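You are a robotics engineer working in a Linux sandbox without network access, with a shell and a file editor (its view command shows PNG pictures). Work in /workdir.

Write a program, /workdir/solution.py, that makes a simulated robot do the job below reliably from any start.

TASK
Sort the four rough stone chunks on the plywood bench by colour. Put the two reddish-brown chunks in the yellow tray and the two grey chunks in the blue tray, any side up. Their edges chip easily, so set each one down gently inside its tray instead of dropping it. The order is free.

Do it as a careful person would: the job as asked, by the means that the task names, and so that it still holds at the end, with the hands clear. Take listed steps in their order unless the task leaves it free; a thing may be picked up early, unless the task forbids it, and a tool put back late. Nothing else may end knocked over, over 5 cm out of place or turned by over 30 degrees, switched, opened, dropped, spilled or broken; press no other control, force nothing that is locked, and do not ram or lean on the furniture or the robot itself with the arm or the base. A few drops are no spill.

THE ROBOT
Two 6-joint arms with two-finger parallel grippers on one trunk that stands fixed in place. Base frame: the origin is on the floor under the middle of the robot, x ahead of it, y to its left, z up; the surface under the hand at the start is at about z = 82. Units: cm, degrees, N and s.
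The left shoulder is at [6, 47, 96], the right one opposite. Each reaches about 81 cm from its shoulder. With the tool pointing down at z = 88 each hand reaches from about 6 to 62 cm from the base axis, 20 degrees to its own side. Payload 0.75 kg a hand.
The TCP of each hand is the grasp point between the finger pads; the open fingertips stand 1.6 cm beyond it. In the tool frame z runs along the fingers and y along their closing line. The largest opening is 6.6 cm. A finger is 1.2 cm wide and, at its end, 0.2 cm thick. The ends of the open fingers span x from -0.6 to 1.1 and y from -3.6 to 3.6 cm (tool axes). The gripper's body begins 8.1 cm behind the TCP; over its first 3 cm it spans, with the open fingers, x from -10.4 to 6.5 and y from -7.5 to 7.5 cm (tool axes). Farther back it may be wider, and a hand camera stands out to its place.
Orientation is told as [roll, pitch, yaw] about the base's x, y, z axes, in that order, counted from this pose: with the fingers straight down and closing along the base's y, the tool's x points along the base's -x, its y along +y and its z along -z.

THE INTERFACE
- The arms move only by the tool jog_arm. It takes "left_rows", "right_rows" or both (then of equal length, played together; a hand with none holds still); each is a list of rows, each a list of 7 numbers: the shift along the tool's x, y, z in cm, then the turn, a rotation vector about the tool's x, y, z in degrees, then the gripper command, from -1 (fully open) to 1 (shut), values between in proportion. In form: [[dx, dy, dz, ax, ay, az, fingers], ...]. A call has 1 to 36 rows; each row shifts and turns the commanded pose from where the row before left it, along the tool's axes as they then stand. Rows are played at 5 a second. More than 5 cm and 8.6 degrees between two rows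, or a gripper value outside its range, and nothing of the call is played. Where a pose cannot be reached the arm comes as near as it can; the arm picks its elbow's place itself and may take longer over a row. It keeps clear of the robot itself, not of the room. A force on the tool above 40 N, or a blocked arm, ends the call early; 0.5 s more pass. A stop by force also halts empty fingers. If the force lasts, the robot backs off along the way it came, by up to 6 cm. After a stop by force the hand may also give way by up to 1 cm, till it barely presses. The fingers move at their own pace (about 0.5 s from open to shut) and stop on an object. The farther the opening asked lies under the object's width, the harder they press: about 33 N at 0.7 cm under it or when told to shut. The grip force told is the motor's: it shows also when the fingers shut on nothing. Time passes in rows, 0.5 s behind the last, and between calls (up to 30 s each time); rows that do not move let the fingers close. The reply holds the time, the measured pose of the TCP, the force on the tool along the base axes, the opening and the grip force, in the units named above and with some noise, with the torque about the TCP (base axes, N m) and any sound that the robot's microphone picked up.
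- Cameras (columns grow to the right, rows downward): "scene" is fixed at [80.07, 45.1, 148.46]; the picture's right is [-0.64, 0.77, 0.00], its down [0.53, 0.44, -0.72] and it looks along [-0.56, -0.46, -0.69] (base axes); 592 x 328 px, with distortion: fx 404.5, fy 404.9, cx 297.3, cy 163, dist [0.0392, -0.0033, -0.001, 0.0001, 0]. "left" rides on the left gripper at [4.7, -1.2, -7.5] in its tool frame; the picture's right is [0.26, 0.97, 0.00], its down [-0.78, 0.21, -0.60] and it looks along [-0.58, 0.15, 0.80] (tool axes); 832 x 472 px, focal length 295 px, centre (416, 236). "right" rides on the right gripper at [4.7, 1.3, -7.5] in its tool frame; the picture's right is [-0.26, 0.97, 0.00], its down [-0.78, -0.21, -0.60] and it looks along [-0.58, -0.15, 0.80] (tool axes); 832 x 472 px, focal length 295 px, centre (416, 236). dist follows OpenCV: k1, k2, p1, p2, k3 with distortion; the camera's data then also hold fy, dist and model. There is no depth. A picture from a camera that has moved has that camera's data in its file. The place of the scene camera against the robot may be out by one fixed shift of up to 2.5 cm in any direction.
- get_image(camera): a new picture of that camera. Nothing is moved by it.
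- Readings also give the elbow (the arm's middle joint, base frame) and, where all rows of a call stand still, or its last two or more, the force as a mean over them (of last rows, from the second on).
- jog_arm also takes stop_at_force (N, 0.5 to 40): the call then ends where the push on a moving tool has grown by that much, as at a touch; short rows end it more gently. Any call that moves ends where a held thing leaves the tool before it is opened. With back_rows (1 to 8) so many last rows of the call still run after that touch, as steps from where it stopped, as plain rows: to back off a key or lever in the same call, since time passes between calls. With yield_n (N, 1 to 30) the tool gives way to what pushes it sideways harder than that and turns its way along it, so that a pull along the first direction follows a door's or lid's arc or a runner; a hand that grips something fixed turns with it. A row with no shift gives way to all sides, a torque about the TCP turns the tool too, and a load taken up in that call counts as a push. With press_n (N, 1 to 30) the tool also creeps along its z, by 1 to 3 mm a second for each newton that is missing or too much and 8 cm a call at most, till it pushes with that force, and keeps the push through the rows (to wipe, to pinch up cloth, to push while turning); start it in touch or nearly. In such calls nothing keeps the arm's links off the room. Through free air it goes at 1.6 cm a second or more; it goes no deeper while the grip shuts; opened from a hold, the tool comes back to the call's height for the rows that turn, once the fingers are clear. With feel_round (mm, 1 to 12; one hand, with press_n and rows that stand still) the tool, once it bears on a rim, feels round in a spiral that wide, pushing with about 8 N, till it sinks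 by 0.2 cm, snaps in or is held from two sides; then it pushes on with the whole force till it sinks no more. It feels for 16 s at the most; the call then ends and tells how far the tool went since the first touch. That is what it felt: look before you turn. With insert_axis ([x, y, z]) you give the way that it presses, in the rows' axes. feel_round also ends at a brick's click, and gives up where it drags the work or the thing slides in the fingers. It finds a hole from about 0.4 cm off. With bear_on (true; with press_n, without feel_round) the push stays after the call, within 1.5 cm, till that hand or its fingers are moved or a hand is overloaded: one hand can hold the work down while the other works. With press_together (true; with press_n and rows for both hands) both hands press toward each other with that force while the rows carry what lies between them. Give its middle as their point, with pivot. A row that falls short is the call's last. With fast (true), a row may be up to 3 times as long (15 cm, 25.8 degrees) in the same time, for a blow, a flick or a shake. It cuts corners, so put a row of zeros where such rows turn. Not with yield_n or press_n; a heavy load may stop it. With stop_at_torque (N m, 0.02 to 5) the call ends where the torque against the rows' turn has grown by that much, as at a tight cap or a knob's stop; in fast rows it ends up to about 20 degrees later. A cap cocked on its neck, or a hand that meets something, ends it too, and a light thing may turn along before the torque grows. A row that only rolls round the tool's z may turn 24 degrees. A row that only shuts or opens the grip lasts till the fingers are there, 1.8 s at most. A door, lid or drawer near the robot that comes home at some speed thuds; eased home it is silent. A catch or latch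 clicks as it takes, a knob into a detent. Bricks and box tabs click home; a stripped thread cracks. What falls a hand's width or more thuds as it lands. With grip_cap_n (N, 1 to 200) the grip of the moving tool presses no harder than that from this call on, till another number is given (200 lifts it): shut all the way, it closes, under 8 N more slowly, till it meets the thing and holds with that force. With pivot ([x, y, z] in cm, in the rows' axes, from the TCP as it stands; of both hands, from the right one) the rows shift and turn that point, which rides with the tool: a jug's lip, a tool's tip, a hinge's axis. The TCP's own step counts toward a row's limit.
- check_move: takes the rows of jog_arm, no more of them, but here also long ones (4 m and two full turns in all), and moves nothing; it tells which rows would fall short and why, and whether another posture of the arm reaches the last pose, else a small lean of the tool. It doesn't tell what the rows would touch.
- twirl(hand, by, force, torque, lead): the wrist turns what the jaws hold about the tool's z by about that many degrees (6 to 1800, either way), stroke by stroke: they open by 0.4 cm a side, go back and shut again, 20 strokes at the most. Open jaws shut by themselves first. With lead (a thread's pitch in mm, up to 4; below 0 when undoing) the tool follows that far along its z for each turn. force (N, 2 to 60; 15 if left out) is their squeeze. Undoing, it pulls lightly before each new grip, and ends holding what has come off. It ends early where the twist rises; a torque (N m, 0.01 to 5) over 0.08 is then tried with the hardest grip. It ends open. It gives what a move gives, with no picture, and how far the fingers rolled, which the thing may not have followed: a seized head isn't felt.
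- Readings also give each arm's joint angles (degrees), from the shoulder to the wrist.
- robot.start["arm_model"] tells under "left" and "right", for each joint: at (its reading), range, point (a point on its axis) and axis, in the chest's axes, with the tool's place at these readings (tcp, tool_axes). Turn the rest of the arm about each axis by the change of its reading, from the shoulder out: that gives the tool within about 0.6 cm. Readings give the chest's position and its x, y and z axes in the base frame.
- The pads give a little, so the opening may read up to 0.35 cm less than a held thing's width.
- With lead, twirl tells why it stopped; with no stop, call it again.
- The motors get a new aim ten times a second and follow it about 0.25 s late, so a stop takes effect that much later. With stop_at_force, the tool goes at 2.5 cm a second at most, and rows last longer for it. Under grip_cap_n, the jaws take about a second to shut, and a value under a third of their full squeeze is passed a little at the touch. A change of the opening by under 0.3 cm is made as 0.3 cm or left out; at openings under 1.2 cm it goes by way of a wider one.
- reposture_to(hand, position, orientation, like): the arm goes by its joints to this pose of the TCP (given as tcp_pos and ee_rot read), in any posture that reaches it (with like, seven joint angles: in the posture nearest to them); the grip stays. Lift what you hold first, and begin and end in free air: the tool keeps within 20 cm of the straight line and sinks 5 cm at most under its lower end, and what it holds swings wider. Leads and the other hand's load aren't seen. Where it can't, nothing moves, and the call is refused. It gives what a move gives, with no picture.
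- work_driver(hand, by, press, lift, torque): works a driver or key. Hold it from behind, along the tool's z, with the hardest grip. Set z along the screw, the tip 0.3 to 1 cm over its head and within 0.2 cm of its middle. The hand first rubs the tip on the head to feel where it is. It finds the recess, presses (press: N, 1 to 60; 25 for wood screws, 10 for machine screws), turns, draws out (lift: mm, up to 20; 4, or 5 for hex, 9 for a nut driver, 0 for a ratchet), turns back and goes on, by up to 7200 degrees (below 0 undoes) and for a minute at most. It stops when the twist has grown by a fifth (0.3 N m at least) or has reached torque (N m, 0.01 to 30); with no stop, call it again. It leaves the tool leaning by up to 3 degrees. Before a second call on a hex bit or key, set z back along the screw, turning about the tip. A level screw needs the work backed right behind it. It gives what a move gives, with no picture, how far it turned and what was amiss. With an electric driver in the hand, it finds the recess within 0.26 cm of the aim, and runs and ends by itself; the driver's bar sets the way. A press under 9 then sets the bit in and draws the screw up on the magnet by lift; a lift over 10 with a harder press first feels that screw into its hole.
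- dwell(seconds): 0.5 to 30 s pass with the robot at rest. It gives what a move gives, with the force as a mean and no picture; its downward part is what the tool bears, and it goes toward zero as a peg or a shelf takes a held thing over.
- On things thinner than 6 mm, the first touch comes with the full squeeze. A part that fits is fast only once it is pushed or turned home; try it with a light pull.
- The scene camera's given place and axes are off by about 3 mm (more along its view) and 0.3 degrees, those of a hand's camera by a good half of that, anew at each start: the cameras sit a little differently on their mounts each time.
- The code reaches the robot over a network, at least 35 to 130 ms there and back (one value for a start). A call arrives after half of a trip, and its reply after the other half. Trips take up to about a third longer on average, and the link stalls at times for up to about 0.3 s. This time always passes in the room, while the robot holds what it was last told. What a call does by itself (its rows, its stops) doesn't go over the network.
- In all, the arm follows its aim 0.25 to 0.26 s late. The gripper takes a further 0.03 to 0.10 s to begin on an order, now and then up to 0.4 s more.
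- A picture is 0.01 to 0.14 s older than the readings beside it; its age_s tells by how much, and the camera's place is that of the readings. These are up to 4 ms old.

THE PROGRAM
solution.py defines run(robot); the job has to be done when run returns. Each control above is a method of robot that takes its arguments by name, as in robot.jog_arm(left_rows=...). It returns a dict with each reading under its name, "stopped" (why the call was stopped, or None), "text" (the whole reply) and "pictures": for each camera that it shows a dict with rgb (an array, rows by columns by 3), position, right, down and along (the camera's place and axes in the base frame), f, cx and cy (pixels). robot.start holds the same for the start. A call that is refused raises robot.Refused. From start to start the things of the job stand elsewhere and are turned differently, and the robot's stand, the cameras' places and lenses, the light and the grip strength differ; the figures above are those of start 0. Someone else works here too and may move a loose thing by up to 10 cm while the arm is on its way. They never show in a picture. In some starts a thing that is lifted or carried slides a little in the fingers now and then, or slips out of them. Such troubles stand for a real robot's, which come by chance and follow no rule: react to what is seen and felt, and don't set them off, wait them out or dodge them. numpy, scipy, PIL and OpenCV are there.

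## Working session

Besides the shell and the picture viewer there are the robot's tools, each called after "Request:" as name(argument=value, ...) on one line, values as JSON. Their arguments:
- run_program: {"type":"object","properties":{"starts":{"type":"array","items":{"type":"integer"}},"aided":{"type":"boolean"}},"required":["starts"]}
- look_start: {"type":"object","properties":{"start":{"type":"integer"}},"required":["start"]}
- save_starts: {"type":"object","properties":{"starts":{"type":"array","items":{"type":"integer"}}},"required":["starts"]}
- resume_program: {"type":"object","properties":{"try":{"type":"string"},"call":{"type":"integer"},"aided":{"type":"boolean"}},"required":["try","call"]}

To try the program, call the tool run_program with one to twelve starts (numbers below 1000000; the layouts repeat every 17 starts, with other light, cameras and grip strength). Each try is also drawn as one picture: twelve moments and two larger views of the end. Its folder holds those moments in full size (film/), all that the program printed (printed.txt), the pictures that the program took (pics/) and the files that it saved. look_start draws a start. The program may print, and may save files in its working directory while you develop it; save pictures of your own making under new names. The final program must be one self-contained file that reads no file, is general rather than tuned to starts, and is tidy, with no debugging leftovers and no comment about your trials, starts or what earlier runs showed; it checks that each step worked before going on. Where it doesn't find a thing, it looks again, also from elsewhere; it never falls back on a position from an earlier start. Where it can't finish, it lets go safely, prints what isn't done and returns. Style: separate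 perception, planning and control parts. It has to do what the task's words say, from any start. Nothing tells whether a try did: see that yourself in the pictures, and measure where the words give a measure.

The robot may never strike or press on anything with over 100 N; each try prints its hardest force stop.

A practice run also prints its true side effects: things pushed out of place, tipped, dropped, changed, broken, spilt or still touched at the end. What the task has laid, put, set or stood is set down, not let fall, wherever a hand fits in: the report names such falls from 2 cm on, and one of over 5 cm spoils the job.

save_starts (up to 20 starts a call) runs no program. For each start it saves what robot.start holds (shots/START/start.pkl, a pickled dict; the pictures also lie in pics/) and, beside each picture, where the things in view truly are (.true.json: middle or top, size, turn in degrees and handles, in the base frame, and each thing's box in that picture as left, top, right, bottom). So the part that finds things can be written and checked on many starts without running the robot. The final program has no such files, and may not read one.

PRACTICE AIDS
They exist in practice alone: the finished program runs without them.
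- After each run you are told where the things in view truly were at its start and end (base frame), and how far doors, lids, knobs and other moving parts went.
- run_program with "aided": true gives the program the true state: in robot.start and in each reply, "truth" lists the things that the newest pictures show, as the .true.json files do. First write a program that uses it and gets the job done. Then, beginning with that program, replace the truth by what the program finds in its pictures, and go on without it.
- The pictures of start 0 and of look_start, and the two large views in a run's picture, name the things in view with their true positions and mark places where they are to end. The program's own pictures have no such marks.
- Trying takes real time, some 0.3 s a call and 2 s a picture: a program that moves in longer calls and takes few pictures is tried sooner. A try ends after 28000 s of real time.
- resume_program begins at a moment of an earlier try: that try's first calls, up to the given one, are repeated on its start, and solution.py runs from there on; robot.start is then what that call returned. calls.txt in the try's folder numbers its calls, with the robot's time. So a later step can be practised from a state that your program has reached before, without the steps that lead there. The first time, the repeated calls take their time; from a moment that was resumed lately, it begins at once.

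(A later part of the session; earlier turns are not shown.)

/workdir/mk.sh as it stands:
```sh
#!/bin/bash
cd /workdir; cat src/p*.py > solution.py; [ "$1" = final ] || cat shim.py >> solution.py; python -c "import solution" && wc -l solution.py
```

```bash
cd /workdir && cat src/p1_perc.py src/p2_tray.py
```

```text
# ======================================================================= perception

# Per colour of stone, relative to the plywood: the ranges of log(red / green) and of
# log(blue / green), and how much the former and the log brightness may vary over one chunk.
STONE_LOOKS = {"red": ((0.13, 0.42), (-0.3, 0.3), 0.12, 0.47),
               "grey": ((-0.31, -0.1), (0.14, 0.52), 0.04, 0.36)}


@dataclass(eq=False)
class Chunk:
    colour: str
    centre: np.ndarray       # x, y
    shape: np.ndarray        # convex outline seen from above, about the centre
    pixel: np.ndarray        # the centre in the picture
    whole: bool              # not cut off by a finger or by the picture's edge
    in_tray: bool            # a tray's colour shows round it
    score: float             # how like a chunk's its outline is

    @property
    def outline(self):
        return self.centre + self.shape


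@dataclass
class Tray:
    colour: str
    centre: np.ndarray       # x, y
    yaw: float               # heading from its near end to its far end

    @property
    def near_end(self):
        return self.centre - TRAY_SIZE[0] / 2 * direction(self.yaw)

    def corners(self):
        signs = np.array([[1, 1], [-1, 1], [-1, -1], [1, -1]])
        return self.centre + signs * TRAY_SIZE[:2] / 2 @ flat_turn(self.yaw).T

    def depth_inside(self, points):
        """How far points lie inside the outer wall; below zero outside."""
        return np.min(TRAY_SIZE[:2] / 2 - np.abs((points - self.centre) @ flat_turn(self.yaw)), axis=-1)

    def holds(self, chunk):
        return self.depth_inside(chunk.centre) > 1.5

    def is_near(self, other, shift, degrees):
        return distance(self.centre, other.centre) < shift and abs(nearest_half_turn(self.yaw - other.yaw, 0)) < degrees

    def carries(self, chunk, to):
        """The chunk as it lies once this tray has got to another place."""
        rotation = flat_turn(nearest_half_turn(to.yaw - self.yaw, 0))
        return replace(chunk, centre=to.centre + rotation @ (chunk.centre - self.centre),
                       shape=chunk.shape @ rotation.T)


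class Camera:
    """Where a picture was taken from, and its lens."""

    def __init__(self, position, axes, lens):
        self.position, self.axes, self.lens = position, axes, lens

    @classmethod
    def of(cls, picture):
        axes = np.array([picture[key] for key in ("right", "down", "along")], float).T
        matrix = np.array([[picture["f"], 0, picture["cx"] - 0.5],
                           [0, picture.get("fy", picture["f"]), picture["cy"] - 0.5], [0, 0, 1]])
        distortion = np.array(picture.get("dist", np.zeros(5)), float)
        return cls(np.array(picture["position"], float), axes, (matrix, distortion))

    def pixel_size(self, points):
        """The width of a pixel at these points."""
        return (points - self.position) @ self.axes[:, 2] / self.lens[0][0, 0]

    def project(self, points):
        matrix, (k1, k2, *_) = self.lens
        local = (points - self.position) @ self.axes
        flat = local[..., :2] / np.maximum(local[..., 2:], 0.2)
        r2 = np.minimum(np.sum(flat ** 2, axis=-1, keepdims=True), 2.0)
        return flat * (1 + k1 * r2 + k2 * r2 ** 2) * np.diag(matrix)[:2] + matrix[:2, 2]

    def on_plane(self, pixels, z):
        """The x, y where the sight lines through these pixels meet the height z."""
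        flat = cv2.undistortPoints(np.asarray(pixels, float).reshape(-1, 1, 2), *self.lens)[:, 0]
        rays = np.c_[flat, np.ones(len(flat))] @ self.axes.T
        reach = (z - self.position[2]) / np.minimum(rays[:, 2:], -0.02)
        return (self.position[:2] + reach * rays[:, :2]).reshape(np.shape(pixels))


def log_colour(rgb, blur):
    """Per pixel: log of red over green, log of blue over green, log of green."""
    red, green, blue = cv2.split(np.log(cv2.GaussianBlur(rgb.astype(np.float32), (0, 0), blur) + 4))
    return cv2.merge([red - green, blue - green, green])


def sample(image, pixels):
    """The image's values at the pixels; those outside it count as on its edge."""
    column, row = np.moveaxis(np.round(pixels).astype(int), -1, 0)
    return image[row.clip(0, image.shape[0] - 1), column.clip(0, image.shape[1] - 1)]


def disc(radius):
    return cv2.getStructuringElement(cv2.MORPH_ELLIPSE, (2 * radius + 1, 2 * radius + 1))


def grown(mask, radius):
    return cv2.dilate(mask.astype(np.uint8), disc(radius)) > 0


def without_specks(mask, radius):
    return cv2.morphologyEx(mask.astype(np.uint8), cv2.MORPH_OPEN, disc(radius)) > 0


def outer_contours(mask):
    contours, _ = cv2.findContours(mask.astype(np.uint8), cv2.RETR_CCOMP, cv2.CHAIN_APPROX_NONE)
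    return [c[:, 0] for c in contours if cv2.contourArea(c, oriented=True) < -15]


def pushed_out(contour, pixels):
    outward = contour - contour.mean(axis=0)
    return contour + pixels * outward / np.linalg.norm(outward, axis=1, keepdims=True).clip(1)


def cut_at_waist(contour):
    """The two halves of an outline that is pinched in, as that of two touching chunks is."""
    depth = -distance_outside(convex_hull(contour).astype(float), contour)
    first = np.argmax(depth)
    contour, depth = np.roll(contour, -first, axis=0), np.roll(depth, -first)
    others = np.arange(len(contour) // 4, 3 * len(contour) // 4)
    second = others[np.argmin(distance(contour[others], contour[0]) - depth[others])]
    return contour[:second], contour[second:]


def wood_tint(picture):
    """The plywood's colour in this camera: the commonest warm tint on the bench."""
    points = bench_grid(0.5)
    pixels = Camera.of(picture).project(at_height(points[points[:, 0] > 36], BENCH_Z))
    pixels = pixels[np.all((pixels > 0) & (pixels < picture["rgb"].shape[1::-1]), axis=1)]
    colours = sample(log_colour(picture["rgb"], 1.5), pixels)
    colours = colours[colours[:, 2] > np.percentile(colours[:, 2], 90) - 0.7, :2]
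    colours = colours[(colours[:, 0] > 0.1) & (colours[:, 1] < -0.05) & (colours[:, 1] > -0.9)]
    tint = np.median(colours, axis=0)
    for _ in range(3):
        tint = np.median(colours[distance(colours, tint) < 0.2], axis=0)
    return tint


class View:
    """One picture, with its colours told relative to the plywood's."""

    def __init__(self, picture, tint, hand=None):
        """hand, for a camera that rides on one: its TCP, axes, gap and whether it holds a chunk."""
        self.read_camera = Camera.of(picture)
        self.pivot = hand[0] if hand else self.read_camera.position
        self.grain = 2 if hand else 1
        colour = log_colour(picture["rgb"], 0.7 * self.grain)
        self.red, self.blue = colour[..., 0] - tint[0], colour[..., 1] - tint[1]
        self.light = colour[..., 2] - np.percentile(colour[..., 2], 85)
        self.woody = (np.abs(self.red + 0.4 * self.blue) < 0.09) & (np.abs(self.blue) < 0.3) & (self.light > -2.0)
        self.hidden = self._hand_mask(*hand) if hand else np.zeros(self.red.shape, bool)
        self.unsure = grown(self.hidden, 4)
        self.unsure[:3] = self.unsure[-3:] = self.unsure[:, :3] = self.unsure[:, -3:] = True
        self.trays = {colour: self._tray_mask(colour) for colour in TRAY_FOR.values()}

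    def camera(self, skew=(0.0, 0.0), shift=0.0):
        """The camera, if the hand truly is turned by skew and moved by shift from its readings."""
        read, rotation = self.read_camera, lean(skew)
        return Camera(self.pivot + rotation @ (read.position - self.pivot) + shift, rotation @ read.axes, read.lens)

    def _silhouette(self, solids):
        mask = np.zeros(self.red.shape, np.uint8)
        for points in solids:
            cv2.fillConvexPoly(mask, convex_hull(self.read_camera.project(points)).astype(np.int32), 1)
        return mask

    def _hand_mask(self, tcp, axes, gap, holding):
        cuts = [tcp + finger_corners(gap, side) @ axes.T for side in (1, -1)]
        fingers = self._silhouette(np.vstack(pair) for finger in cuts for pair in zip(finger, finger[1:]))
        mask = (cv2.erode(fingers, disc(8)) > 0) | (grown(fingers, 14) & (self.light < -1.3))
        if holding:
            ring = direction(np.arange(0, 360, 30)).T * [3.4, 3.0]
            load = np.vstack([at_height(ring, 0.3), at_height(0.8 * ring, -1.3)])
            mask |= self._silhouette([tcp + (PAD + load) @ axes.T]) > 0
        return mask

    def _tray_mask(self, colour):
        if colour == "yellow":
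            limit = np.interp(self.light, [-2.0, -1.5, -0.5], [-0.48, -0.55, -0.19])    # shade deepens the wood's tint
            yellow = (self.blue + 0.5 * self.red < limit) & (self.red > -0.4) & (self.light > -2.2)
            return without_specks(yellow & ~self.hidden, self.grain)
        bluish = (self.blue - self.red > 0.36) & (self.red < -0.07) & (self.blue + self.red > -0.05) & ~self.hidden
        core = without_specks(bluish & (self.red < -0.26) & (self.blue > 0.46), self.grain)
        blurred_edge = grown(core, 2 * self.grain)
        shaded_wall = grown(core, 8) & (self.light < -1.25)
        return without_specks(bluish & (blurred_edge | shaded_wall), self.grain)

    def _clutter(self, chunks):
        """Where anything shows but bare wood and these chunks."""
        solids = [np.vstack([at_height(chunk.outline, CHUNK_Z + dz) for dz in (-0.8, 0.8)]) for chunk in chunks]
        return without_specks(~self.woody & ~self.unsure & ~grown(self._silhouette(solids), 5), 3)

    def clutter_distance(self, but):
        """Per pixel, the distance in pixels to anything but bare wood and the chunk `but`."""
        return cv2.distanceTransform((~self._clutter([but])).astype(np.uint8), cv2.DIST_L2, 3).clip(0, 1e3)

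    def may_be_tall(self, spots, chunks):
        """Per spot, whether something other than a tray or these chunks may stand there, higher than a rim."""
        things = self._clutter(chunks) & ~grown(self.trays["yellow"] | self.trays["blue"], 5)
        return np.all([sample(things, self.read_camera.project(at_height(spots, z)))
                       for z in (BENCH_Z + 1, RIM_Z - 1, RIM_Z + 1)], axis=0)

    def _likeness(self, colour):
        """A map that is near zero on wood and trays, and about 0.25 on a chunk of this colour."""
        if colour == "red":
            likeness = self.red + 0.4 * np.minimum(self.blue, 0.15) - np.maximum(self.blue - 0.35, 0)
        else:
            likeness = 0.35 * self.blue - 0.7 * self.red
            likeness -= 3 * np.maximum(-0.29 - self.red, 0) + 3 * np.maximum(self.red + 0.03, 0) * (likeness > 0)
            likeness -= 0.5 * np.maximum(-1.5 - self.light, 0)
        return np.where(self.hidden, 0, np.clip(likeness, -0.1, 0.45)).astype(np.float32)

    def wood_between(self, first, second):
        """Whether bare wood shows between two contours, so that they are not parts of one box."""
        line = np.linspace(first.mean(axis=0), second.mean(axis=0), 50)
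        return np.mean(sample(self.woody & ~self.unsure, line)) > 0.07

    def stone_between_fingers(self, colour):
        """For a hand's view: whether this colour of stone fills the space round the TCP."""
        offsets = np.linspace(-0.8, 0.8, 7)
        pixels = self.read_camera.project(self.pivot + at_height(grid(offsets, offsets), 0))
        return np.mean(sample(self._likeness(colour), pixels) > 0.12) > 0.75

    def chunks(self, camera=None, known=None):
        """The sharp-edged, convex, evenly tinted patches of a chunk's size and colour.

        Where a chunk is known to lie, less is asked of its looks.
        """
        camera = camera or self.read_camera
        found = []
        for colour in TRAY_FOR:
            likeness = self._likeness(colour)
            for level in np.arange(0.06, 0.3, 0.025):
                for contour in outer_contours(without_specks(likeness > level, self.grain)):
                    area = polygon_area(camera.on_plane(contour, CHUNK_Z))
                    parts = [contour] if 6 < area < 45 else []
                    parts += cut_at_waist(contour) if 24 < area < 60 else []
                    found += [self._as_chunk(colour, part, likeness, camera, known) for part in parts]
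        kept = []
        for chunk in sorted(filter(None, found), key=lambda c: -c.score):
            if all(distance(chunk.centre, other.centre) > 2.8 for other in kept):
                kept.append(chunk)
        return kept

    def _as_chunk(self, colour, contour, likeness, camera, known):
        hull = convex_hull(contour)
        if polygon_area(hull) < 15:
            return None
        outline = camera.on_plane(hull, CHUNK_Z)
        centre = polygon_centre(outline)
        # An oblique view stretches the outline along the line of sight.
        sight = (centre - camera.position[:2]) / (camera.position[2] - CHUNK_Z)
        excess = (1 - 1 / np.sqrt(1 + 0.4 * sight @ sight)) / (sight @ sight + 1e-9)
        shape = (outline - centre) @ (np.eye(2) - excess * np.outer(sight, sight))
        short, long = sorted(cv2.minAreaRect(shape.astype(np.float32))[1])
        solidity = polygon_area(contour) / polygon_area(hull)
        right_size = 7.5 < polygon_area(shape) < 25 and short > 2.5 and long < 7
        if not (in_work_area(centre) and right_size and solidity > 0.85):
            return None

        middle = polygon_centre(hull)
        body = np.vstack([middle + k * (contour - middle) for k in (0.2, 0.45, 0.7)])
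        ring = middle + 1.4 * (contour - middle)
        ring = ring[~sample(self.unsure, ring)]
        on_wood = sample(self.woody, ring)
        in_tray = sample(self.trays["yellow"], ring) | sample(self.trays["blue"], ring)
        expected = known and known.colour == colour and distance(centre, known.centre) < 2.5
        stands_free = np.sum(on_wood | in_tray) >= 0.55 * len(ring)
        like_stone = stands_free and self._is_rough(colour, body, ring[on_wood])
        if not (self._has_tint(colour, body) and (expected or like_stone)):
            return None

        inner, outer = (sample(likeness, pushed_out(contour, step * self.grain)) for step in (-1.5, 1.5))
        sharpness = np.mean(np.clip(inner - outer, -0.1, 0.2)) * solidity ** 4
        if sharpness < (0.03 if expected else 0.05) * self.grain:
            return None
        return Chunk(colour, centre, shape, camera.project(at_height(centre, CHUNK_Z)),
                     whole=sample(self.unsure, contour).mean() < 0.04, in_tray=in_tray.sum() > 0.6 * len(ring),
                     score=sharpness * np.exp(-((long - 4.7) / 3) ** 2 - ((short - 4.0) / 2) ** 2))

    def _has_tint(self, colour, body):
        red, blue = sample(self.red, body), sample(self.blue, body)
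        reds, blues, spread, _ = STONE_LOOKS[colour]
        return reds[0] < np.median(red) < reds[1] and blues[0] < np.median(blue) < blues[1] and red.std() < spread

    def _is_rough(self, colour, body, wood):
        """Whether the pixels of body are faceted and matt, as stone is, and hardly brighter than the wood."""
        light = sample(self.light, body)
        limit = np.percentile(sample(self.light, wood), 75) + 0.08 if len(wood) > len(body) / 5 else np.inf
        return 0.022 < light.std() < STONE_LOOKS[colour][3] and np.median(light) < limit


def triangulate(sightings):
    """From (view, chunk) pairs taken at two heights: the hand's skew and the chunk's true centre.

    Only the right skew makes the sight lines meet on the bench. None if no likely skew does.
    """
    def centres(skew):
        return [view.camera(skew).on_plane(chunk.pixel, CHUNK_Z) for view, chunk in sightings]

    skew = least_squares(lambda skew: np.r_[np.subtract(*centres(skew)) / 0.15, skew / 4], np.zeros(2)).x
    return (skew, centres(skew)[-1]) if np.linalg.norm(skew) < 11 else None


@dataclass
class TrayFit:
    tray: Tray
    skew: np.ndarray         # how the hand truly is turned from its readings
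    camera: Camera           # of the last view, corrected for that
    doubt: float             # how loosely the pictures fix the tray's place


def tray_border(view, colour, near):
    """Pixels on the silhouette of the tray-coloured patch that stands on wood, and its middle."""
    patches = []
    for contour in outer_contours(view.trays[colour]):
        outline = convex_hull(view.read_camera.on_plane(contour, RIM_Z - 1))
        if polygon_area(outline) > 3:
            middle = polygon_centre(outline)
            if in_work_area(middle) and (near is None or distance(middle, near) < 19):
                around = pushed_out(along_polygon(convex_hull(contour), 2), 5 * view.grain)
                on_wood = np.sum(sample(view.woody, around)) / max(np.sum(~sample(view.unsure, around)), 1)
                patches.append((min(polygon_area(outline), 150) * min(on_wood, 0.7), middle, contour))
    if not patches:
        return None
    # A grazing view inflates a patch's area on the bench, so its size in the picture counts too.
    weight, middle, main = max(patches, key=lambda patch: patch[0] * np.sqrt(polygon_area(patch[2])))
    parts = [contour for _, other, contour in patches if distance(other, middle) < 14]
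    if colour != "yellow":                       # shaded yellow passes for wood
        parts = [contour for contour in parts if contour is main or not view.wood_between(main, contour)]
    border = np.vstack(parts)
    border = border[distance_outside(convex_hull(border).astype(float), border) > -2.0 * view.grain]
    border = border[~sample(view.unsure, border) & (sample(view.light, pushed_out(border, 3 * view.grain)) > -2.0)]
    enough = weight > (12 if near is None else 7) and len(border) > 30
    return (border[::len(border) // 200 + 1], middle) if enough else None


def box_misfit(tray, camera, border):
    """How far, in pixels, the border lies outside the silhouette of the tray."""
    nadir, above = camera.position[:2], camera.position[2] - RIM_Z
    foot = nadir + (tray.corners() - nadir) * above / (above + TRAY_SIZE[2])
    points = camera.on_plane(border, RIM_Z)
    outside = distance_outside(convex_hull(np.vstack([tray.corners(), foot])), points)
    return outside / camera.pixel_size(at_height(points, RIM_Z))


def fit_tray(views, colour, expected=None, skew=None):
    """Fit the tray's box to its silhouettes, together with the real skew and height of the hand.

    A skew found earlier in a like posture steadies the fit to views that show little.
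    None if the tray is not seen, or if the views do not all show a box of its size in one place.
    """
    seen = [tray_border(view, colour, expected and expected.centre) for view in views]
    if not all(seen):
        return None
    if skew is None:
        skew, skew_doubt = np.zeros(3), 3.5 if views[0].hidden.any() else 0.4
    else:
        skew_doubt = np.array([1.2, 1.2, 2.5])

    # The unknowns v: the tray's x, y and yaw, the hand's skew (3) and error in height, and for
    # each view but the last a small sideways shift.
    def cameras(v):
        shifts = np.r_[v[7:], 0, 0].reshape(-1, 2)
        return [view.camera(v[3:6], np.r_[shift, v[6]]) for view, shift in zip(views, shifts)]

    def misfits(v):
        return [box_misfit(Tray(colour, v[:2], v[2]), camera, border) for camera, (border, _) in zip(cameras(v), seen)]

    def residuals(v, guess):
        robust = [np.sign(off) * np.sqrt(np.log1p((off / 1.5) ** 2) * 60 / len(off)) for off in misfits(v)]
        turned = nearest_half_turn(v[2] - guess[2], 0)
        return np.r_[np.concatenate(robust), (v[:2] - guess[:2]) / 6, turned / 30,
                     (v[3:6] - skew) / skew_doubt, v[6] / 0.6, v[7:] / 0.12]

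    places = [(seen[0][1], yaw) for yaw in range(0, 180, 30)]
    places += [(seen[0][1], expected.yaw), (expected.centre, expected.yaw)] if expected else []
    starts = [np.r_[centre, yaw, skew, np.zeros(2 * len(views) - 1)] for centre, yaw in places]
    scale = np.r_[1, 1, 6, 3, 3, 3, np.ones(2 * len(views) - 1)]
    best = min((least_squares(residuals, start, args=(starts[-1] if expected else start,),
                              x_scale=scale, max_nfev=40, ftol=1e-4) for start in starts), key=lambda fit: fit.cost)
    if min(np.mean(np.abs(off) < 3) for off in misfits(best.x)) < 0.55:
        return None
    tray = Tray(colour, best.x[:2], nearest_half_turn(best.x[2], expected.yaw if expected else 0))
    spread = np.linalg.inv(best.jac.T @ best.jac)[:2, :2]
    return TrayFit(tray, best.x[3:6], cameras(best.x)[-1], np.sqrt(np.linalg.eigvalsh(spread)[-1]))
```

```bash
cd /workdir && cat src/p3_plan.py shim.py
```

```text
# ========================================================================= planning

FINGERS_DOWN = np.diag([-1.0, 1.0, -1.0])
MAX_TRAY_PITCH = 24.0        # a hand that leans more does not fit into a tray
MAX_PITCH = 45.0
MAX_SWING = 150.0            # how far the wrist may turn from the arm's own heading
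RELEASE_OPENING = 1.1
WALL_OPENING = 3.6           # of fingers that come down astride a tray's wall
WALL_MARGIN = 0.3            # a fingertip any nearer to a wall may be on its other side
TALL_Z = 89.0                # the top of anything that stands among the chunks
REACH_MARGIN = 2.9           # nearer to full stretch, the joints' friction reads as an overload


@dataclass(frozen=True)
class Pose:
    position: np.ndarray     # of the TCP
    yaw: float               # the heading in which the hand's camera looks
    tilt: np.ndarray         # rotation vector about the base's x and y, from fingers down

    @classmethod
    def of(cls, position, yaw, pitch=0.0, roll=0.0):
        """Pitch leans the fingers forward along the heading; roll raises one above the other."""
        return cls(np.array(position, float), yaw, flat_turn(yaw) @ [roll, -pitch])

    @property
    def axes(self):
        return lean(self.tilt) @ turn("z", self.yaw) @ FINGERS_DOWN

    def shifted(self, shift):
        return replace(self, position=self.position + shift)

    def raised_to(self, z):
        return replace(self, position=at_height(self.position[:2], z))

    def towards(self, other, share):
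        return Pose(*(a + share * (b - a) for a, b in zip(vars(self).values(), vars(other).values())))

    def fingertips(self, gap):
        return self.position + np.vstack([finger_corners(gap, side)[0] for side in (1, -1)]) @ self.axes.T

    def hand_points(self, gap):
        """Points on the fingers and under the body of a hand in this pose."""
        heights = np.arange(FINGER[0, 0], FINGER[-1, 0], -0.8)
        points = [along_polygon(BODY * [k, k, 1], 1.5) for k in (1.0, 0.7)]
        for side in (1, -1):
            corners = finger_corners(gap, side).reshape(len(FINGER), -1)
            cuts = np.array([np.interp(-heights, -FINGER[:, 0], column) for column in corners.T]).T
            points += [along_polygon(cut.reshape(4, 3), 1.5) for cut in cuts]
        return self.position + np.vstack(points) @ self.axes.T


class Reach:
    """What one arm can reach: its wrist has to stay in a sphere round its shoulder."""

    def __init__(self, model, chest):
        shoulder, elbow, wrist = (chest + model["point"][joint] for joint in (1, 3, 5))
        self.shoulder = shoulder
        self.radius = distance(shoulder, elbow) + distance(elbow, wrist) - REACH_MARGIN
        self.hand_length = distance(wrist, chest + model["tcp"])

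    def heading(self, point):
        return np.degrees(np.arctan2(*(point[:2] - self.shoulder[:2])[::-1]))

    def covers(self, pose):
        return distance(pose.position - self.hand_length * pose.axes[:, 2], self.shoulder) <= self.radius

    def leaned(self, pose, degrees):
        """The pose with the fingers leaning that much more away from the shoulder."""
        return replace(pose, tilt=pose.tilt + degrees * direction(self.heading(pose.position) - 90))

    def lean_needed(self, pose):
        return next((degrees for degrees in range(60) if self.covers(self.leaned(pose, degrees))), 60)

    def fitted(self, pose):
        return self.leaned(pose, self.lean_needed(pose))

    def pitch_needed(self, point):
        """For a grasp on the bench at this x, y."""
        return self.lean_needed(Pose.of(at_height(point, CHUNK_Z), 0.0))


def viewpoint(reach, eye, pose, height, slope):
    """The pose, backed off to this height so that its position is seen between the fingers.

    The line of sight starts at eye (tool frame) and runs forward by slope for each cm down.
    """
    target = pose.position
    for _ in range(30):
        offset, sight = pose.axes @ (eye * [1, 0, 1]), pose.axes @ [-slope, 0, 1]
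        pose = replace(pose, position=target - offset - sight * (target[2] - offset[2] - height) / sight[2])
        if reach.covers(pose):
            break
        pose = reach.leaned(pose, 2)
    return pose


def clearance(points, origin, trays, chunks):
    """For each point, the distance to the nearest tray wall or chunk; below zero beyond it, seen from origin."""
    flat, z = points[..., :2], points[..., 2]
    room = np.full(z.shape, 9.0)
    for tray in trays:
        depth = tray.depth_inside(flat)
        to_wall = depth - TRAY_WALL if tray.depth_inside(origin) > 0 else -depth
        over = z - RIM_Z + 0.6
        room = np.minimum(room, np.where(over > 0, np.hypot(np.maximum(to_wall, 0), over), to_wall) - 0.1)
    for chunk in chunks:
        over = np.maximum(z - BENCH_Z - CHUNK_HEIGHT, 0)
        room = np.minimum(room, np.maximum(distance_outside(chunk.outline, flat), over - 0.5))
    return room


def crowding(room, weights=1.0):
    """A cost that grows as points get nearer than a safe margin to something."""
    closeness = weights * np.clip(1 - room / 1.3, 0, 2.5)
    return 3 * closeness.max() + 30 * closeness.mean()


def seen_crowding(points, view, clutter):
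    """As crowding, for whatever the picture shows; low things are likelier than tall ones."""
    camera = view.camera()
    pixels = camera.project(points)
    room = np.where(sample(view.unsure, pixels), 1.2, sample(clutter, pixels) * camera.pixel_size(points))
    return crowding(room, np.interp(points[:, 2] - BENCH_Z, [2.0, 4.5, 7.0, 12.0], [1.0, 0.5, 0.2, 0.0]))


@dataclass
class Grasp:
    yaw: float
    pitch: float
    roll: float
    width: float             # of the chunk between the pads
    opening: float
    shape: np.ndarray        # the chunk's outline with x along the hand's heading

    def pose(self, centre, yaw=None, floor=BENCH_Z):
        """The hand's pose round the chunk, its fingertips on the floor."""
        pose = Pose.of(at_height(centre, floor + CHUNK_HEIGHT / 2), self.yaw if yaw is None else yaw,
                       self.pitch, self.roll)
        axes = pose.axes
        pose = pose.shifted(-axes @ PAD)
        return pose.shifted(axes[:, 2] * (floor - pose.fingertips(self.opening)[:, 2].min()) / axes[2, 2])


def jaw_fit(shape):
    """For jaws that close along y: the outline's width there, and how slanted it meets them."""
    edge = along_polygon(shape, 0.1)
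    back, front = (edge[np.abs(edge[:, 0] - x) < 0.3, 1] for x in (-0.7, 0.7))
    width = max(back.max(), front.max()) - min(back.min(), front.min())
    return width, (abs(back.max() - front.max()) + abs(back.min() - front.min())) / 1.4


def plan_grasp(reach, chunk, max_pitch, view, failed_yaws, trays, others):
    """The grasp with the best mix of narrow, square, upright, clear and untried; None if out of reach."""
    clutter = None if any(tray.holds(chunk) for tray in trays) else view.clutter_distance(but=chunk)
    leans = sorted(itertools.product(np.arange(0, max_pitch + 1, 3), (0, -4, 4, -8, 8)),
                   key=lambda option: option[0] + 3 * abs(option[1]))
    options = []
    for swing in range(-120, 121, 6):
        yaw = reach.heading(chunk.centre) + swing
        centre = at_height(chunk.centre, CHUNK_Z + 0.5)
        pitch, roll = next((option for option in leans if reach.covers(Pose.of(centre, yaw, *option))), (None, None))
        if pitch is None:
            continue
        shape = chunk.shape @ flat_turn(yaw)
        width, slant = jaw_fit(shape)
        for spare in (2.3, 1.6, 1.1):
            grasp = Grasp(yaw, pitch, roll, width, min(width + spare, MAX_GAP), shape)
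            pose = grasp.pose(chunk.centre)
            points = pose.hand_points(grasp.opening)
            cost = width + 1.5 * slant + (pitch + 3 * abs(roll)) / 12 + abs(swing) / 250
            cost += 1.2 * (2.3 - (grasp.opening - width)) + crowding(clearance(points, chunk.centre, trays, others))
            cost += 10 * max(WALL_MARGIN - clearance(pose.fingertips(grasp.opening), chunk.centre, trays, []).min(), 0)
            cost += 1.5 * sum(abs(nearest_half_turn(yaw - failed, 0)) < 20 for failed in failed_yaws)
            cost += 0 if clutter is None else seen_crowding(points, view, clutter)
            options.append((cost, grasp))
    return min(options, key=lambda option: option[0])[1] if options else None


def plan_hurdle(view, chunk, goal, bench, trays, others):
    """The height that the chunk has to pass over on its way to the goal."""
    way = goal - chunk.centre
    strip = grid(np.arange(0, np.linalg.norm(way) + 0.1, 0.7), np.arange(-3.5, 3.6, 0.7))
    spots = chunk.centre + strip @ flat_turn(np.degrees(np.arctan2(*way[::-1]))).T
    free = (spots[:, 0] > bench[:, 0].min()) & np.all([tray.depth_inside(spots) < -1.5 for tray in trays], axis=0)
    return TALL_Z if np.any(free & view.may_be_tall(spots, [chunk] + others)) else RIM_Z


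def within_walls(pose, opening, tray):
    """The pose, shifted as little as it takes for the fingertips to come down well inside the tray."""
    axes = flat_turn(tray.yaw)
    tips = (pose.fingertips(opening)[:, :2] - tray.centre) @ axes
    limit = TRAY_SIZE[:2] / 2 - TRAY_WALL - 2 * WALL_MARGIN
    shift = np.maximum(-tips.min(axis=0) - limit, 0) - np.maximum(tips.max(axis=0) - limit, 0)
    return pose.shifted(at_height(axes @ shift, 0))


def plan_set_down(reach, tray, grasp, gap, others, last):
    """The place and heading in the tray with the most room; None if there is too little.

    Unless it is the last chunk for this tray, the tray's near end is left free.
    """
    along = np.arange(-4.4 if last or others else 3.2, 4.5, 0.2)
    spots = tray.centre + grid(along, np.arange(-2, 2.1, 0.25)) @ flat_turn(tray.yaw).T
    best = (-0.2, None)
    for swing in range(-90, 91, 10):
        if abs(tray.yaw + swing - reach.heading(tray.centre)) > MAX_SWING:
            continue
        pose = grasp.pose(np.zeros(2), tray.yaw + swing, BENCH_Z + TRAY_WALL)
        hand = pose.hand_points(gap + RELEASE_OPENING / 2)
        load = at_height(along_polygon(grasp.shape, 0.6) @ flat_turn(pose.yaw).T, CHUNK_Z)
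        points = np.vstack([load, hand[hand[:, 2] < RIM_Z + 1]]) + at_height(spots, 0)[:, None]
        room = clearance(points, tray.centre, [tray], others)
        merit = -np.log(np.exp(-6 * room).sum(axis=1)) / 6 + 0.4         # a soft minimum of the room
        spot = spots[np.argmax(merit)]
        merit = merit.max() - abs(swing) / 300 - reach.lean_needed(pose.shifted(at_height(spot, 0))) / 25
        if merit > best[0]:
            best = (merit, (spot, pose.yaw))
    return best[1]


def plan_stopover(carrier, owner, chunk, grasp, trays, others, bench, view=None):
    """A free place on the bench that one arm can bring the chunk to and the other take it from."""
    clutter = view and view.clutter_distance(but=chunk)
    ring = direction(np.arange(0, 360, 20)).T
    patch = np.vstack([at_height(radius * ring, CHUNK_Z) for radius in (1, 2.5, 4, 5.5)])
    options = []
    for spot in bench_grid(1.5):
        if distance_outside(bench, spot) > 0 or distance(spot, chunk.centre) > 35:
            continue
        pitch = owner.pitch_needed(spot)
        if pitch > MAX_TRAY_PITCH - 8 or any(tray.depth_inside(spot) > -3 for tray in trays):
            continue
        yaw = grasp.yaw + carrier.heading(spot) - carrier.heading(chunk.centre)
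        pose = grasp.pose(spot, yaw)
        points = np.vstack([patch + at_height(spot, 0), pose.hand_points(grasp.opening)])
        cost = pitch / 14 + carrier.lean_needed(pose) / 5 + distance(spot, chunk.centre) / 40
        cost += max(distance_outside(bench, spot) + 3, 0) / 4
        cost += crowding(clearance(points, spot, trays, others))
        cost += seen_crowding(points, view, clutter) if view else 0
        options.append((cost, (spot, yaw)))
    return min(options, key=lambda option: option[0])[1] if options else None


def plan_slide(reach, tray, home, other_trays, chunks):
    """Two poses of a hand astride one wall of the tray: where it stands, and where it is to stand."""
    home = replace(home, yaw=nearest_half_turn(home.yaw, tray.yaw))
    end, side = (TRAY_SIZE[:2] - TRAY_WALL) / 2
    holds = [(point, 0) for point in grid((0, -3, 3), (-side, side))]
    holds += itertools.product(grid((-end, end), (0,)), (-90, 90))
    options = []
    for point, swing in holds:
        poses = [Pose.of(at_height(place.centre + flat_turn(place.yaw) @ point, RIM_Z), place.yaw + swing)
                 for place in (tray, home)]
        cost = crowding(clearance(poses[0].hand_points(WALL_OPENING), tray.centre, other_trays, chunks))
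        cost += sum(reach.lean_needed(pose) / 4 + abs(pose.yaw - reach.heading(tray.centre)) / 90 for pose in poses)
        options.append((cost, poses))
    return min(options, key=lambda option: option[0])[1]




# ---------------------------------------------------------------- development shim
import pickle as _pk, time as _tm, traceback as _tb
np.set_printoptions(precision=2, suppress=True, linewidth=200)
_LOG, _TXT, _AIM = [], [], [0]
_jog0 = Arm._jog
def _jog1(self, poses, **k):
    _AIM[0] = poses[-1].position
    return _jog0(self, poses, **k)
Arm._jog = _jog1
_real_run, _real_print = run, print
def print(*a):
    _TXT.append('!! ' + ' '.join(map(str, a))); _real_print(*a)
def _t(*a): _TXT.append(' '.join(map(str, a)))
class _Spy:
    def __init__(s, r): s.r = r; s.start = r.start; s.Refused = r.Refused; s.n = 0; s.truth = r.start.get('truth')
    def __getattr__(s, name):
        def f(**k):
            r = getattr(s.r, name)(**k); s.n += 1
            _LOG.append((s.n, name, k, {a: ({c: {x: y for x, y in p.items() if x != 'rgb'} for c, p in b.items()} if a == 'pictures' else b) for a, b in r.items()}))
            if name == 'jog_arm':
                h = 'left' if 'left_rows' in k else 'right'
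                _t(f"  {s.n} t{r['time_s']} {h[0]} n{len(k[h+'_rows'])}", r[h+'_tcp_pos'], r[h+'_ee_rot'], 'lag', np.array(r[h+'_tcp_pos']) - _AIM[0], 'F', r[h+'_ft_force'], 'gap', r[h+'_finger_gap'], r[h+'_gripper_force'], (r['stopped'] or '')[:150], *[f'{a}={b}' for a, b in r.items() if 'sound' in a])
            else: _t(f'  {s.n} pic', k.get('camera'))
            return r
        return f
def _short(x):
    if isinstance(x, Chunk): return f'<{x.colour} {x.centre} w{int(x.whole)} t{int(x.in_tray)} s{x.score:.2f} a{polygon_area(x.shape):.0f}>'
    if isinstance(x, Tray): return f'<{x.colour} {x.centre} {x.yaw % 180:.0f}>'
    if isinstance(x, TrayFit): return f'{_short(x.tray)} skew {x.skew} doubt {x.doubt:.2f}'
    if isinstance(x, Grasp): return f'<grasp yaw {x.yaw:.0f} p {x.pitch} r {x.roll} w {x.width:.2f} o {x.opening:.2f}>'
    if isinstance(x, Pose): return f'<{x.position} {x.yaw:.0f} {x.tilt}>'
    if isinstance(x, (list, tuple)): return '[' + ', '.join(map(_short, x)) + ']'
    if isinstance(x, Load): return f'<load {_short(x.chunk)} hang {x.hang:.2f} hurdle {x.hurdle}>'
    if isinstance(x, float): return f'{x:.2f}'
    if isinstance(x, (View, Camera, Arm, Sorter, Reach)): return '.'
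    return str(x)
def _wrap(owner, name, args=False):
    f = owner[name] if isinstance(owner, dict) else getattr(owner, name)
    def g(*a, **k):
        if args: _t('>>', name, _short(a[1:]))
        t = _tm.process_time(); r = f(*a, **k); t = _tm.process_time() - t
        if not args or r is not None: _t('    ', name, '->', _short(r), f'({t:.1f}s)' if t > .5 else '')
        return r
    if isinstance(owner, dict): owner[name] = g
    else: setattr(owner, name, g)
for _n in ('fit_tray', 'triangulate', 'plan_grasp', 'plan_set_down', 'plan_stopover', 'plan_slide', 'within_walls', 'plan_hurdle'): _wrap(globals(), _n)
_wrap(View, 'chunks')
for _n in ('survey', 'scan', 'inspect_tray', 'move_chunk', 'put_in_tray', 'put_on_bench', 'slide_back'): _wrap(Sorter, _n, True)
_wrap(Arm, 'feel_down', True)
def run(robot):
    try: _real_run(_Spy(robot))
    except Exception: print(_tb.format_exc())
    finally:
        open('trace.txt', 'w').write('\n'.join(_TXT) + '\n')
        _pk.dump(({k: v for k, v in robot.start.items()}, _LOG), open('log.pkl', 'wb'))
```

```bash
cd /workdir && ./mk.sh && ls runs | tail -3
```

```text
1484 solution.py
051_start327015
051_start328716
052_start316809
```

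Request:
run_program(starts=[316809,40800,40805,310005])

```text
start 316809: the program ran to its end; ended at 253 s after 221 calls; force stops 0; side effects: none; picture: runs/053_start316809/film.png
truly, at the start (base frame, cm): rock sample middle [33.7, 8.3, 83.5], turned -2.0 degrees; parts tray middle [46.8, 33.0, 84.0], turned 97.0 degrees; rock sample middle [37.1, -1.9, 83.5], turned 33.0 degrees; parts tray middle [40.1, -16.9, 84.0], turned -41.0 degrees; rock sample middle [43.8, 12.4, 83.5], turned -84.0 degrees; rock sample middle [45.2, -1.8, 83.5], turned -84.0 degrees; circuit board middle [56.2, 15.0, 82.8], turned -92.0 degrees; blue servo horn middle [55.7, 31.5, 86.3], turned to -40.0 degrees (shut -80.0, open 80.0); circuit board middle [56.2, 5.0, 82.8], turned -90.0 degrees; battery cell middle [56.0, -17.0, 85.2], turned -70.0 degrees; servo middle [56.0, 33.0, 83.8], turned -86.0 degrees; circuit board middle [56.2, -5.0, 82.8], turned -89.0 degrees; servo middle [56.0, 41.0, 83.8], turned -96.0 degrees; servo tester dial middle [70.0, 24.0, 88.2], turned to 0.0 degrees (shut 0.0, open 120.0); battery cell middle [56.0, -35.0, 85.2], turned -70.0 degrees; board programmer safety lid middle [71.3, 4.8, 87.6], turned to -0.0 degrees (shut 0.0, open 100.0)
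truly, at the end (base frame, cm): rock sample middle [47.4, 30.0, 83.9], turned -89.0 degrees; parts tray middle [46.9, 33.0, 84.0], turned 97.0 degrees; rock sample middle [42.2, -19.0, 83.9], turned -32.0 degrees; parts tray middle [39.7, -17.4, 84.0], turned -40.0 degrees; rock sample middle [46.8, 35.6, 83.9], turned -89.0 degrees; rock sample middle [37.3, -15.4, 83.9], turned -137.0 degrees; red servo horn middle [56.3, 39.6, 86.3], turned to 50.0 degrees (shut -80.0, open 80.0); blue servo horn middle [55.7, 31.5, 86.3], turned to -40.0 degrees (shut -80.0, open 80.0); servo middle [56.0, 41.0, 83.8], turned -96.0 degrees; battery cell middle [56.0, -35.0, 85.2], turned -70.0 degrees; servo middle [56.0, 33.0, 83.8], turned -86.0 degrees; soldering station switch middle [53.8, -64.0, 86.0], turned to -0.0 degrees (shut 0.0, open 24.0); iron lead middle [39.7, -72.1, 82.7]; battery cell middle [56.0, -17.0, 85.2], turned -70.0 degrees; circuit board middle [56.2, 15.0, 82.8], turned -92.0 degrees; encoder test rig zero key middle [73.3, -51.0, 99.5], slid to -0.0 (shut 0.0, open 0.3)
truly, parts that move: blue servo horn turns from -80 (shut) to 80 (open) degrees: -40 at the start, -40 to -40 on the way, -40 at the end; servo tester dial turns from 0 (shut) to 120 (open) degrees: 0 at the start, 0 to 0 on the way, 0 at the end; board programmer safety lid turns from 0 (shut) to 100 (open) degrees: -0 at the start, -0 to -0 on the way, -0 at the end; board programmer flash key slides from 0 (shut) to 3 (open) mm: -0 at the start, -0 to -0 on the way, -0 at the end; cell tester contact arm turns from 0 (shut) to 110 (open) degrees: 110 at the start, 110 to 110 on the way, 110 at the end; cell tester test key slides from 0 (shut) to 3 (open) mm: -0 at the start, -0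 to -0 on the way, -0 at the end; soldering station switch turns from 0 (shut) to 24 (open) degrees: -0 at the start, -0 to -0 on the way, -0 at the end; soldering station heat dial turns from 0 (shut) to 120 (open) degrees: 0 at the start, 0 to 0 on the way, 0 at the end
the chunk slipped out of the fingers
the chunk is no longer where it was
Done: 2 of 2 red chunks are known to lie in the yellow tray.
Done: 2 of 2 grey chunks are known to lie in the blue tray.

start 40800: the program ran to its end; ended at 259 s after 229 calls; force stops 0; side effects: none; picture: runs/053_start40800/film.png
truly, at the start (base frame, cm): rock sample middle [33.5, 15.9, 83.5], turned 84.0 degrees; parts tray middle [35.7, 28.1, 84.0], turned -89.0 degrees; rock sample middle [35.6, 7.5, 83.5], turned -73.0 degrees; parts tray middle [45.8, -8.1, 84.0], turned -92.0 degrees; rock sample middle [48.8, 28.3, 83.5], turned -149.0 degrees; rock sample middle [47.2, 5.9, 83.5], turned 68.0 degrees; battery cell middle [55.7, -12.0, 85.2], turned -70.0 degrees; circuit board middle [55.9, 0.0, 82.8], turned -89.0 degrees; blue servo horn middle [55.4, 36.5, 86.3], turned to -40.0 degrees (shut -80.0, open 80.0); circuit board middle [55.9, 10.0, 82.8], turned -90.0 degrees; servo middle [55.7, 38.0, 83.8], turned -86.0 degrees; red servo horn middle [56.0, 44.6, 86.3], turned to 50.0 degrees (shut -80.0, open 80.0); servo middle [55.7, 46.0, 83.8], turned -96.0 degrees; circuit board middle [55.9, 20.0, 82.8], turned -92.0 degrees; battery cell middle [55.7, -30.0, 85.2], turned -70.0 degrees; board programmer flash key middle [69.2, -2.5, 86.5], slid to -0.0 (shut 0.0, open 0.3)
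truly, at the end (base frame, cm): rock sample middle [36.0, 30.9, 83.9], turned 87.0 degrees; parts tray middle [35.8, 28.0, 84.0], turned -89.0 degrees; rock sample middle [45.6, -4.2, 83.9], turned -88.0 degrees; parts tray middle [45.5, -8.2, 84.0], turned -93.0 degrees; rock sample middle [36.0, 24.9, 83.9], turned 159.0 degrees; rock sample middle [45.0, -10.3, 83.9], turned 73.0 degrees; blue servo horn middle [55.4, 36.5, 86.3], turned to -40.0 degrees (shut -80.0, open 80.0); servo middle [55.7, 38.0, 83.8], turned -86.0 degrees; servo middle [55.7, 46.0, 83.8], turned -96.0 degrees; battery cell middle [55.7, -30.0, 85.2], turned -70.0 degrees; soldering station switch middle [53.8, -59.0, 86.0], turned to -0.0 degrees (shut 0.0, open 24.0); iron lead middle [39.7, -67.1, 82.7]; soldering station heat dial middle [53.2, -65.8, 85.4], turned to 0.0 degrees (shut 0.0, open 120.0); circuit board middle [55.9, 20.0, 82.8], turned -92.0 degrees; soldering station middle [62.0, -64.0, 87.5], turned -90.0 degrees; encoder test rig zero key middle [73.3, -46.0, 99.5], slid to -0.0 (shut 0.0, open 0.3)
truly, parts that move: blue servo horn turns from -80 (shut) to 80 (open) degrees: -40 at the start, -40 to -40 on the way, -40 at the end; red servo horn turns from -80 (shut) to 80 (open) degrees: 50 at the start, 50 to 50 on the way, 50 at the end; board programmer flash key slides from 0 (shut) to 3 (open) mm: -0 at the start, -0 to -0 on the way, -0 at the end; soldering station switch turns from 0 (shut) to 24 (open) degrees: -0 at the start, -0 to -0 on the way, -0 at the end; soldering station heat dial turns from 0 (shut) to 120 (open) degrees: 0 at the start, 0 to 0 on the way, 0 at the end; cell tester contact arm turns from 0 (shut) to 110 (open) degrees: 110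 at the start, 110 to 110 on the way, 110 at the end; cell tester test key slides from 0 (shut) to 3 (open) mm: -0 at the start, -0 to -0 on the way, -0 at the end; servo tester dial turns from 0 (shut) to 120 (open) degrees: 0 at the start, 0 to 0 on the way, 0 at the end
Done: 2 of 2 red chunks are known to lie in the yellow tray.
Done: 2 of 2 grey chunks are known to lie in the blue tray.

start 40805: the program ran to its end; ended at 279 s after 270 calls; force stops 0; side effects: none; picture: runs/053_start40805/film.png
truly, at the start (base frame, cm): rock sample middle [43.6, -6.2, 83.5], turned -114.0 degrees; parts tray middle [39.8, 17.1, 84.0], turned 153.0 degrees; rock sample middle [39.8, -16.8, 83.5], turned -168.0 degrees; parts tray middle [43.4, -39.2, 84.0], turned -171.0 degrees; rock sample middle [52.3, -6.5, 83.5], turned 12.0 degrees; rock sample middle [48.1, -18.0, 83.5], turned 92.0 degrees; battery cell middle [59.0, -31.6, 85.2], turned -70.0 degrees; circuit board middle [59.2, 0.4, 82.8], turned -92.0 degrees; blue servo horn middle [58.7, 16.9, 86.3], turned to -40.0 degrees (shut -80.0, open 80.0); circuit board middle [59.2, -19.6, 82.8], turned -89.0 degrees; circuit board middle [59.2, -9.6, 82.8], turned -90.0 degrees; servo middle [59.0, 18.4, 83.8], turned -86.0 degrees; red servo horn middle [59.3, 25.0, 86.3], turned to 50.0 degrees (shut -80.0, open 80.0); battery cell middle [59.0, -49.6, 85.2], turned -70.0 degrees; servo middle [59.0, 26.4, 83.8], turned -96.0 degrees
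truly, at the end (base frame, cm): rock sample middle [42.5, 14.9, 83.9], turned -127.0 degrees; parts tray middle [39.6, 17.4, 84.0], turned 152.0 degrees; rock sample middle [40.9, -39.4, 83.9], turned -173.0 degrees; parts tray middle [43.5, -39.2, 84.0], turned -171.0 degrees; rock sample middle [38.0, 18.2, 83.9], turned -1.0 degrees; rock sample middle [46.8, -38.6, 83.9], turned 115.0 degrees; soldering station switch middle [53.8, -59.0, 86.0], turned to -0.0 degrees (shut 0.0, open 24.0); iron lead middle [39.7, -67.1, 82.7]; battery cell middle [59.0, -49.6, 85.2], turned -70.0 degrees; battery cell middle [59.0, -31.6, 85.2], turned -70.0 degrees; red servo horn middle [59.3, 25.0, 86.3], turned to 50.0 degrees (shut -80.0, open 80.0); servo middle [59.0, 26.4, 83.8], turned -96.0 degrees; blue servo horn middle [58.7, 16.9, 86.3], turned to -40.0 degrees (shut -80.0, open 80.0); soldering station middle [62.0, -64.0, 87.5], turned -90.0 degrees; servo middle [59.0, 18.4, 83.8], turned -86.0 degrees; circuit board middle [59.2, -19.6, 82.8], turned -89.0 degrees
truly, parts that move: blue servo horn turns from -80 (shut) to 80 (open) degrees: -40 at the start, -40 to -40 on the way, -40 at the end; red servo horn turns from -80 (shut) to 80 (open) degrees: 50 at the start, 50 to 50 on the way, 50 at the end; soldering station switch turns from 0 (shut) to 24 (open) degrees: -0 at the start, -0 to -0 on the way, -0 at the end; encoder test rig zero key slides from 0 (shut) to 3 (open) mm: -0 at the start, -0 to -0 on the way, -0 at the end; encoder test rig handwheel turns from 0 (shut) to 360 (open) degrees: 0 at the start, 0 to 0 on the way, 0 at the end; cell tester test key slides from 0 (shut) to 3 (open) mm: -0 at the start, -0 to -0 on the way, -0 at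 the end; servo tester dial turns from 0 (shut) to 120 (open) degrees: 0 at the start, 0 to 0 on the way, 0 at the end; cell tester contact arm turns from 0 (shut) to 110 (open) degrees: 110 at the start, 110 to 110 on the way, 110 at the end
the chunk has moved between two looks
Done: 2 of 2 red chunks are known to lie in the yellow tray.
Done: 2 of 2 grey chunks are known to lie in the blue tray.

start 310005: the program ran to its end; ended at 246 s after 232 calls; force stops 0; side effects: none; picture: runs/053_start310005/film.png
truly, at the start (base frame, cm): rock sample middle [44.8, 9.2, 83.5], turned -80.0 degrees; parts tray middle [46.5, 36.5, 84.0], turned -139.0 degrees; rock sample middle [37.8, -4.9, 83.5], turned -93.0 degrees; parts tray middle [50.9, -18.6, 84.0], turned 3.0 degrees; rock sample middle [54.1, 14.1, 83.5], turned 0.0 degrees; rock sample middle [56.4, 8.0, 83.5], turned -2.0 degrees; blue servo horn middle [63.7, 35.3, 86.3], turned to -40.0 degrees (shut -80.0, open 80.0); servo middle [64.0, 36.8, 83.8], turned -86.0 degrees; red servo horn middle [64.3, 43.4, 86.3], turned to 50.0 degrees (shut -80.0, open 80.0); servo middle [64.0, 44.8, 83.8], turned -96.0 degrees; battery cell middle [64.0, -13.2, 85.2], turned -70.0 degrees; circuit board middle [64.2, 18.8, 82.8], turned -92.0 degrees; circuit board middle [64.2, -1.2, 82.8], turned -89.0 degrees; servo tester dial middle [75.0, 24.0, 88.2], turned to 0.0 degrees (shut 0.0, open 120.0); circuit board middle [64.2, 8.8, 82.8], turned -90.0 degrees; battery cell middle [64.0, -31.2, 85.2], turned -70.0 degrees
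truly, at the end (base frame, cm): rock sample middle [48.7, 38.6, 83.9], turned 90.0 degrees; parts tray middle [46.1, 36.8, 84.0], turned -140.0 degrees; rock sample middle [54.4, -18.0, 83.9], turned -151.0 degrees; parts tray middle [50.8, -18.7, 84.0], turned 2.0 degrees; rock sample middle [43.6, 34.2, 83.9], turned 57.0 degrees; rock sample middle [48.4, -18.4, 83.9], turned -1.0 degrees; red servo horn middle [64.3, 43.4, 86.3], turned to 50.0 degrees (shut -80.0, open 80.0); servo middle [64.0, 44.8, 83.8], turned -96.0 degrees; iron lead middle [44.7, -72.1, 82.7]; soldering station switch middle [58.8, -64.0, 86.0], turned to -0.0 degrees (shut 0.0, open 24.0); battery cell middle [64.0, -31.2, 85.2], turned -70.0 degrees; soldering station heat dial middle [58.2, -70.8, 85.4], turned to 0.0 degrees (shut 0.0, open 120.0)
truly, parts that move: blue servo horn turns from -80 (shut) to 80 (open) degrees: -40 at the start, -40 to -40 on the way, -40 at the end; red servo horn turns from -80 (shut) to 80 (open) degrees: 50 at the start, 50 to 50 on the way, 50 at the end; servo tester dial turns from 0 (shut) to 120 (open) degrees: 0 at the start, 0 to 0 on the way, 0 at the end; board programmer flash key slides from 0 (shut) to 3 (open) mm: -0 at the start, -0 to -0 on the way, -0 at the end; soldering station switch turns from 0 (shut) to 24 (open) degrees: -0 at the start, -0 to -0 on the way, -0 at the end; soldering station heat dial turns from 0 (shut) to 120 (open) degrees: 0 at the start, 0 to 0 on the way, 0 at the end; cell tester contact arm turns from 0 (shut) to 110 (open) degrees: 110 at the start, 110 to 110 on the way, 110 at the end; cell tester test key slides from 0 (shut) to 3 (open) mm: -0 at the start, -0 to -0 on the way, -0 at the end
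Done: 2 of 2 red chunks are known to lie in the yellow tray.
Done: 2 of 2 grey chunks are known to lie in the blue tray.
```

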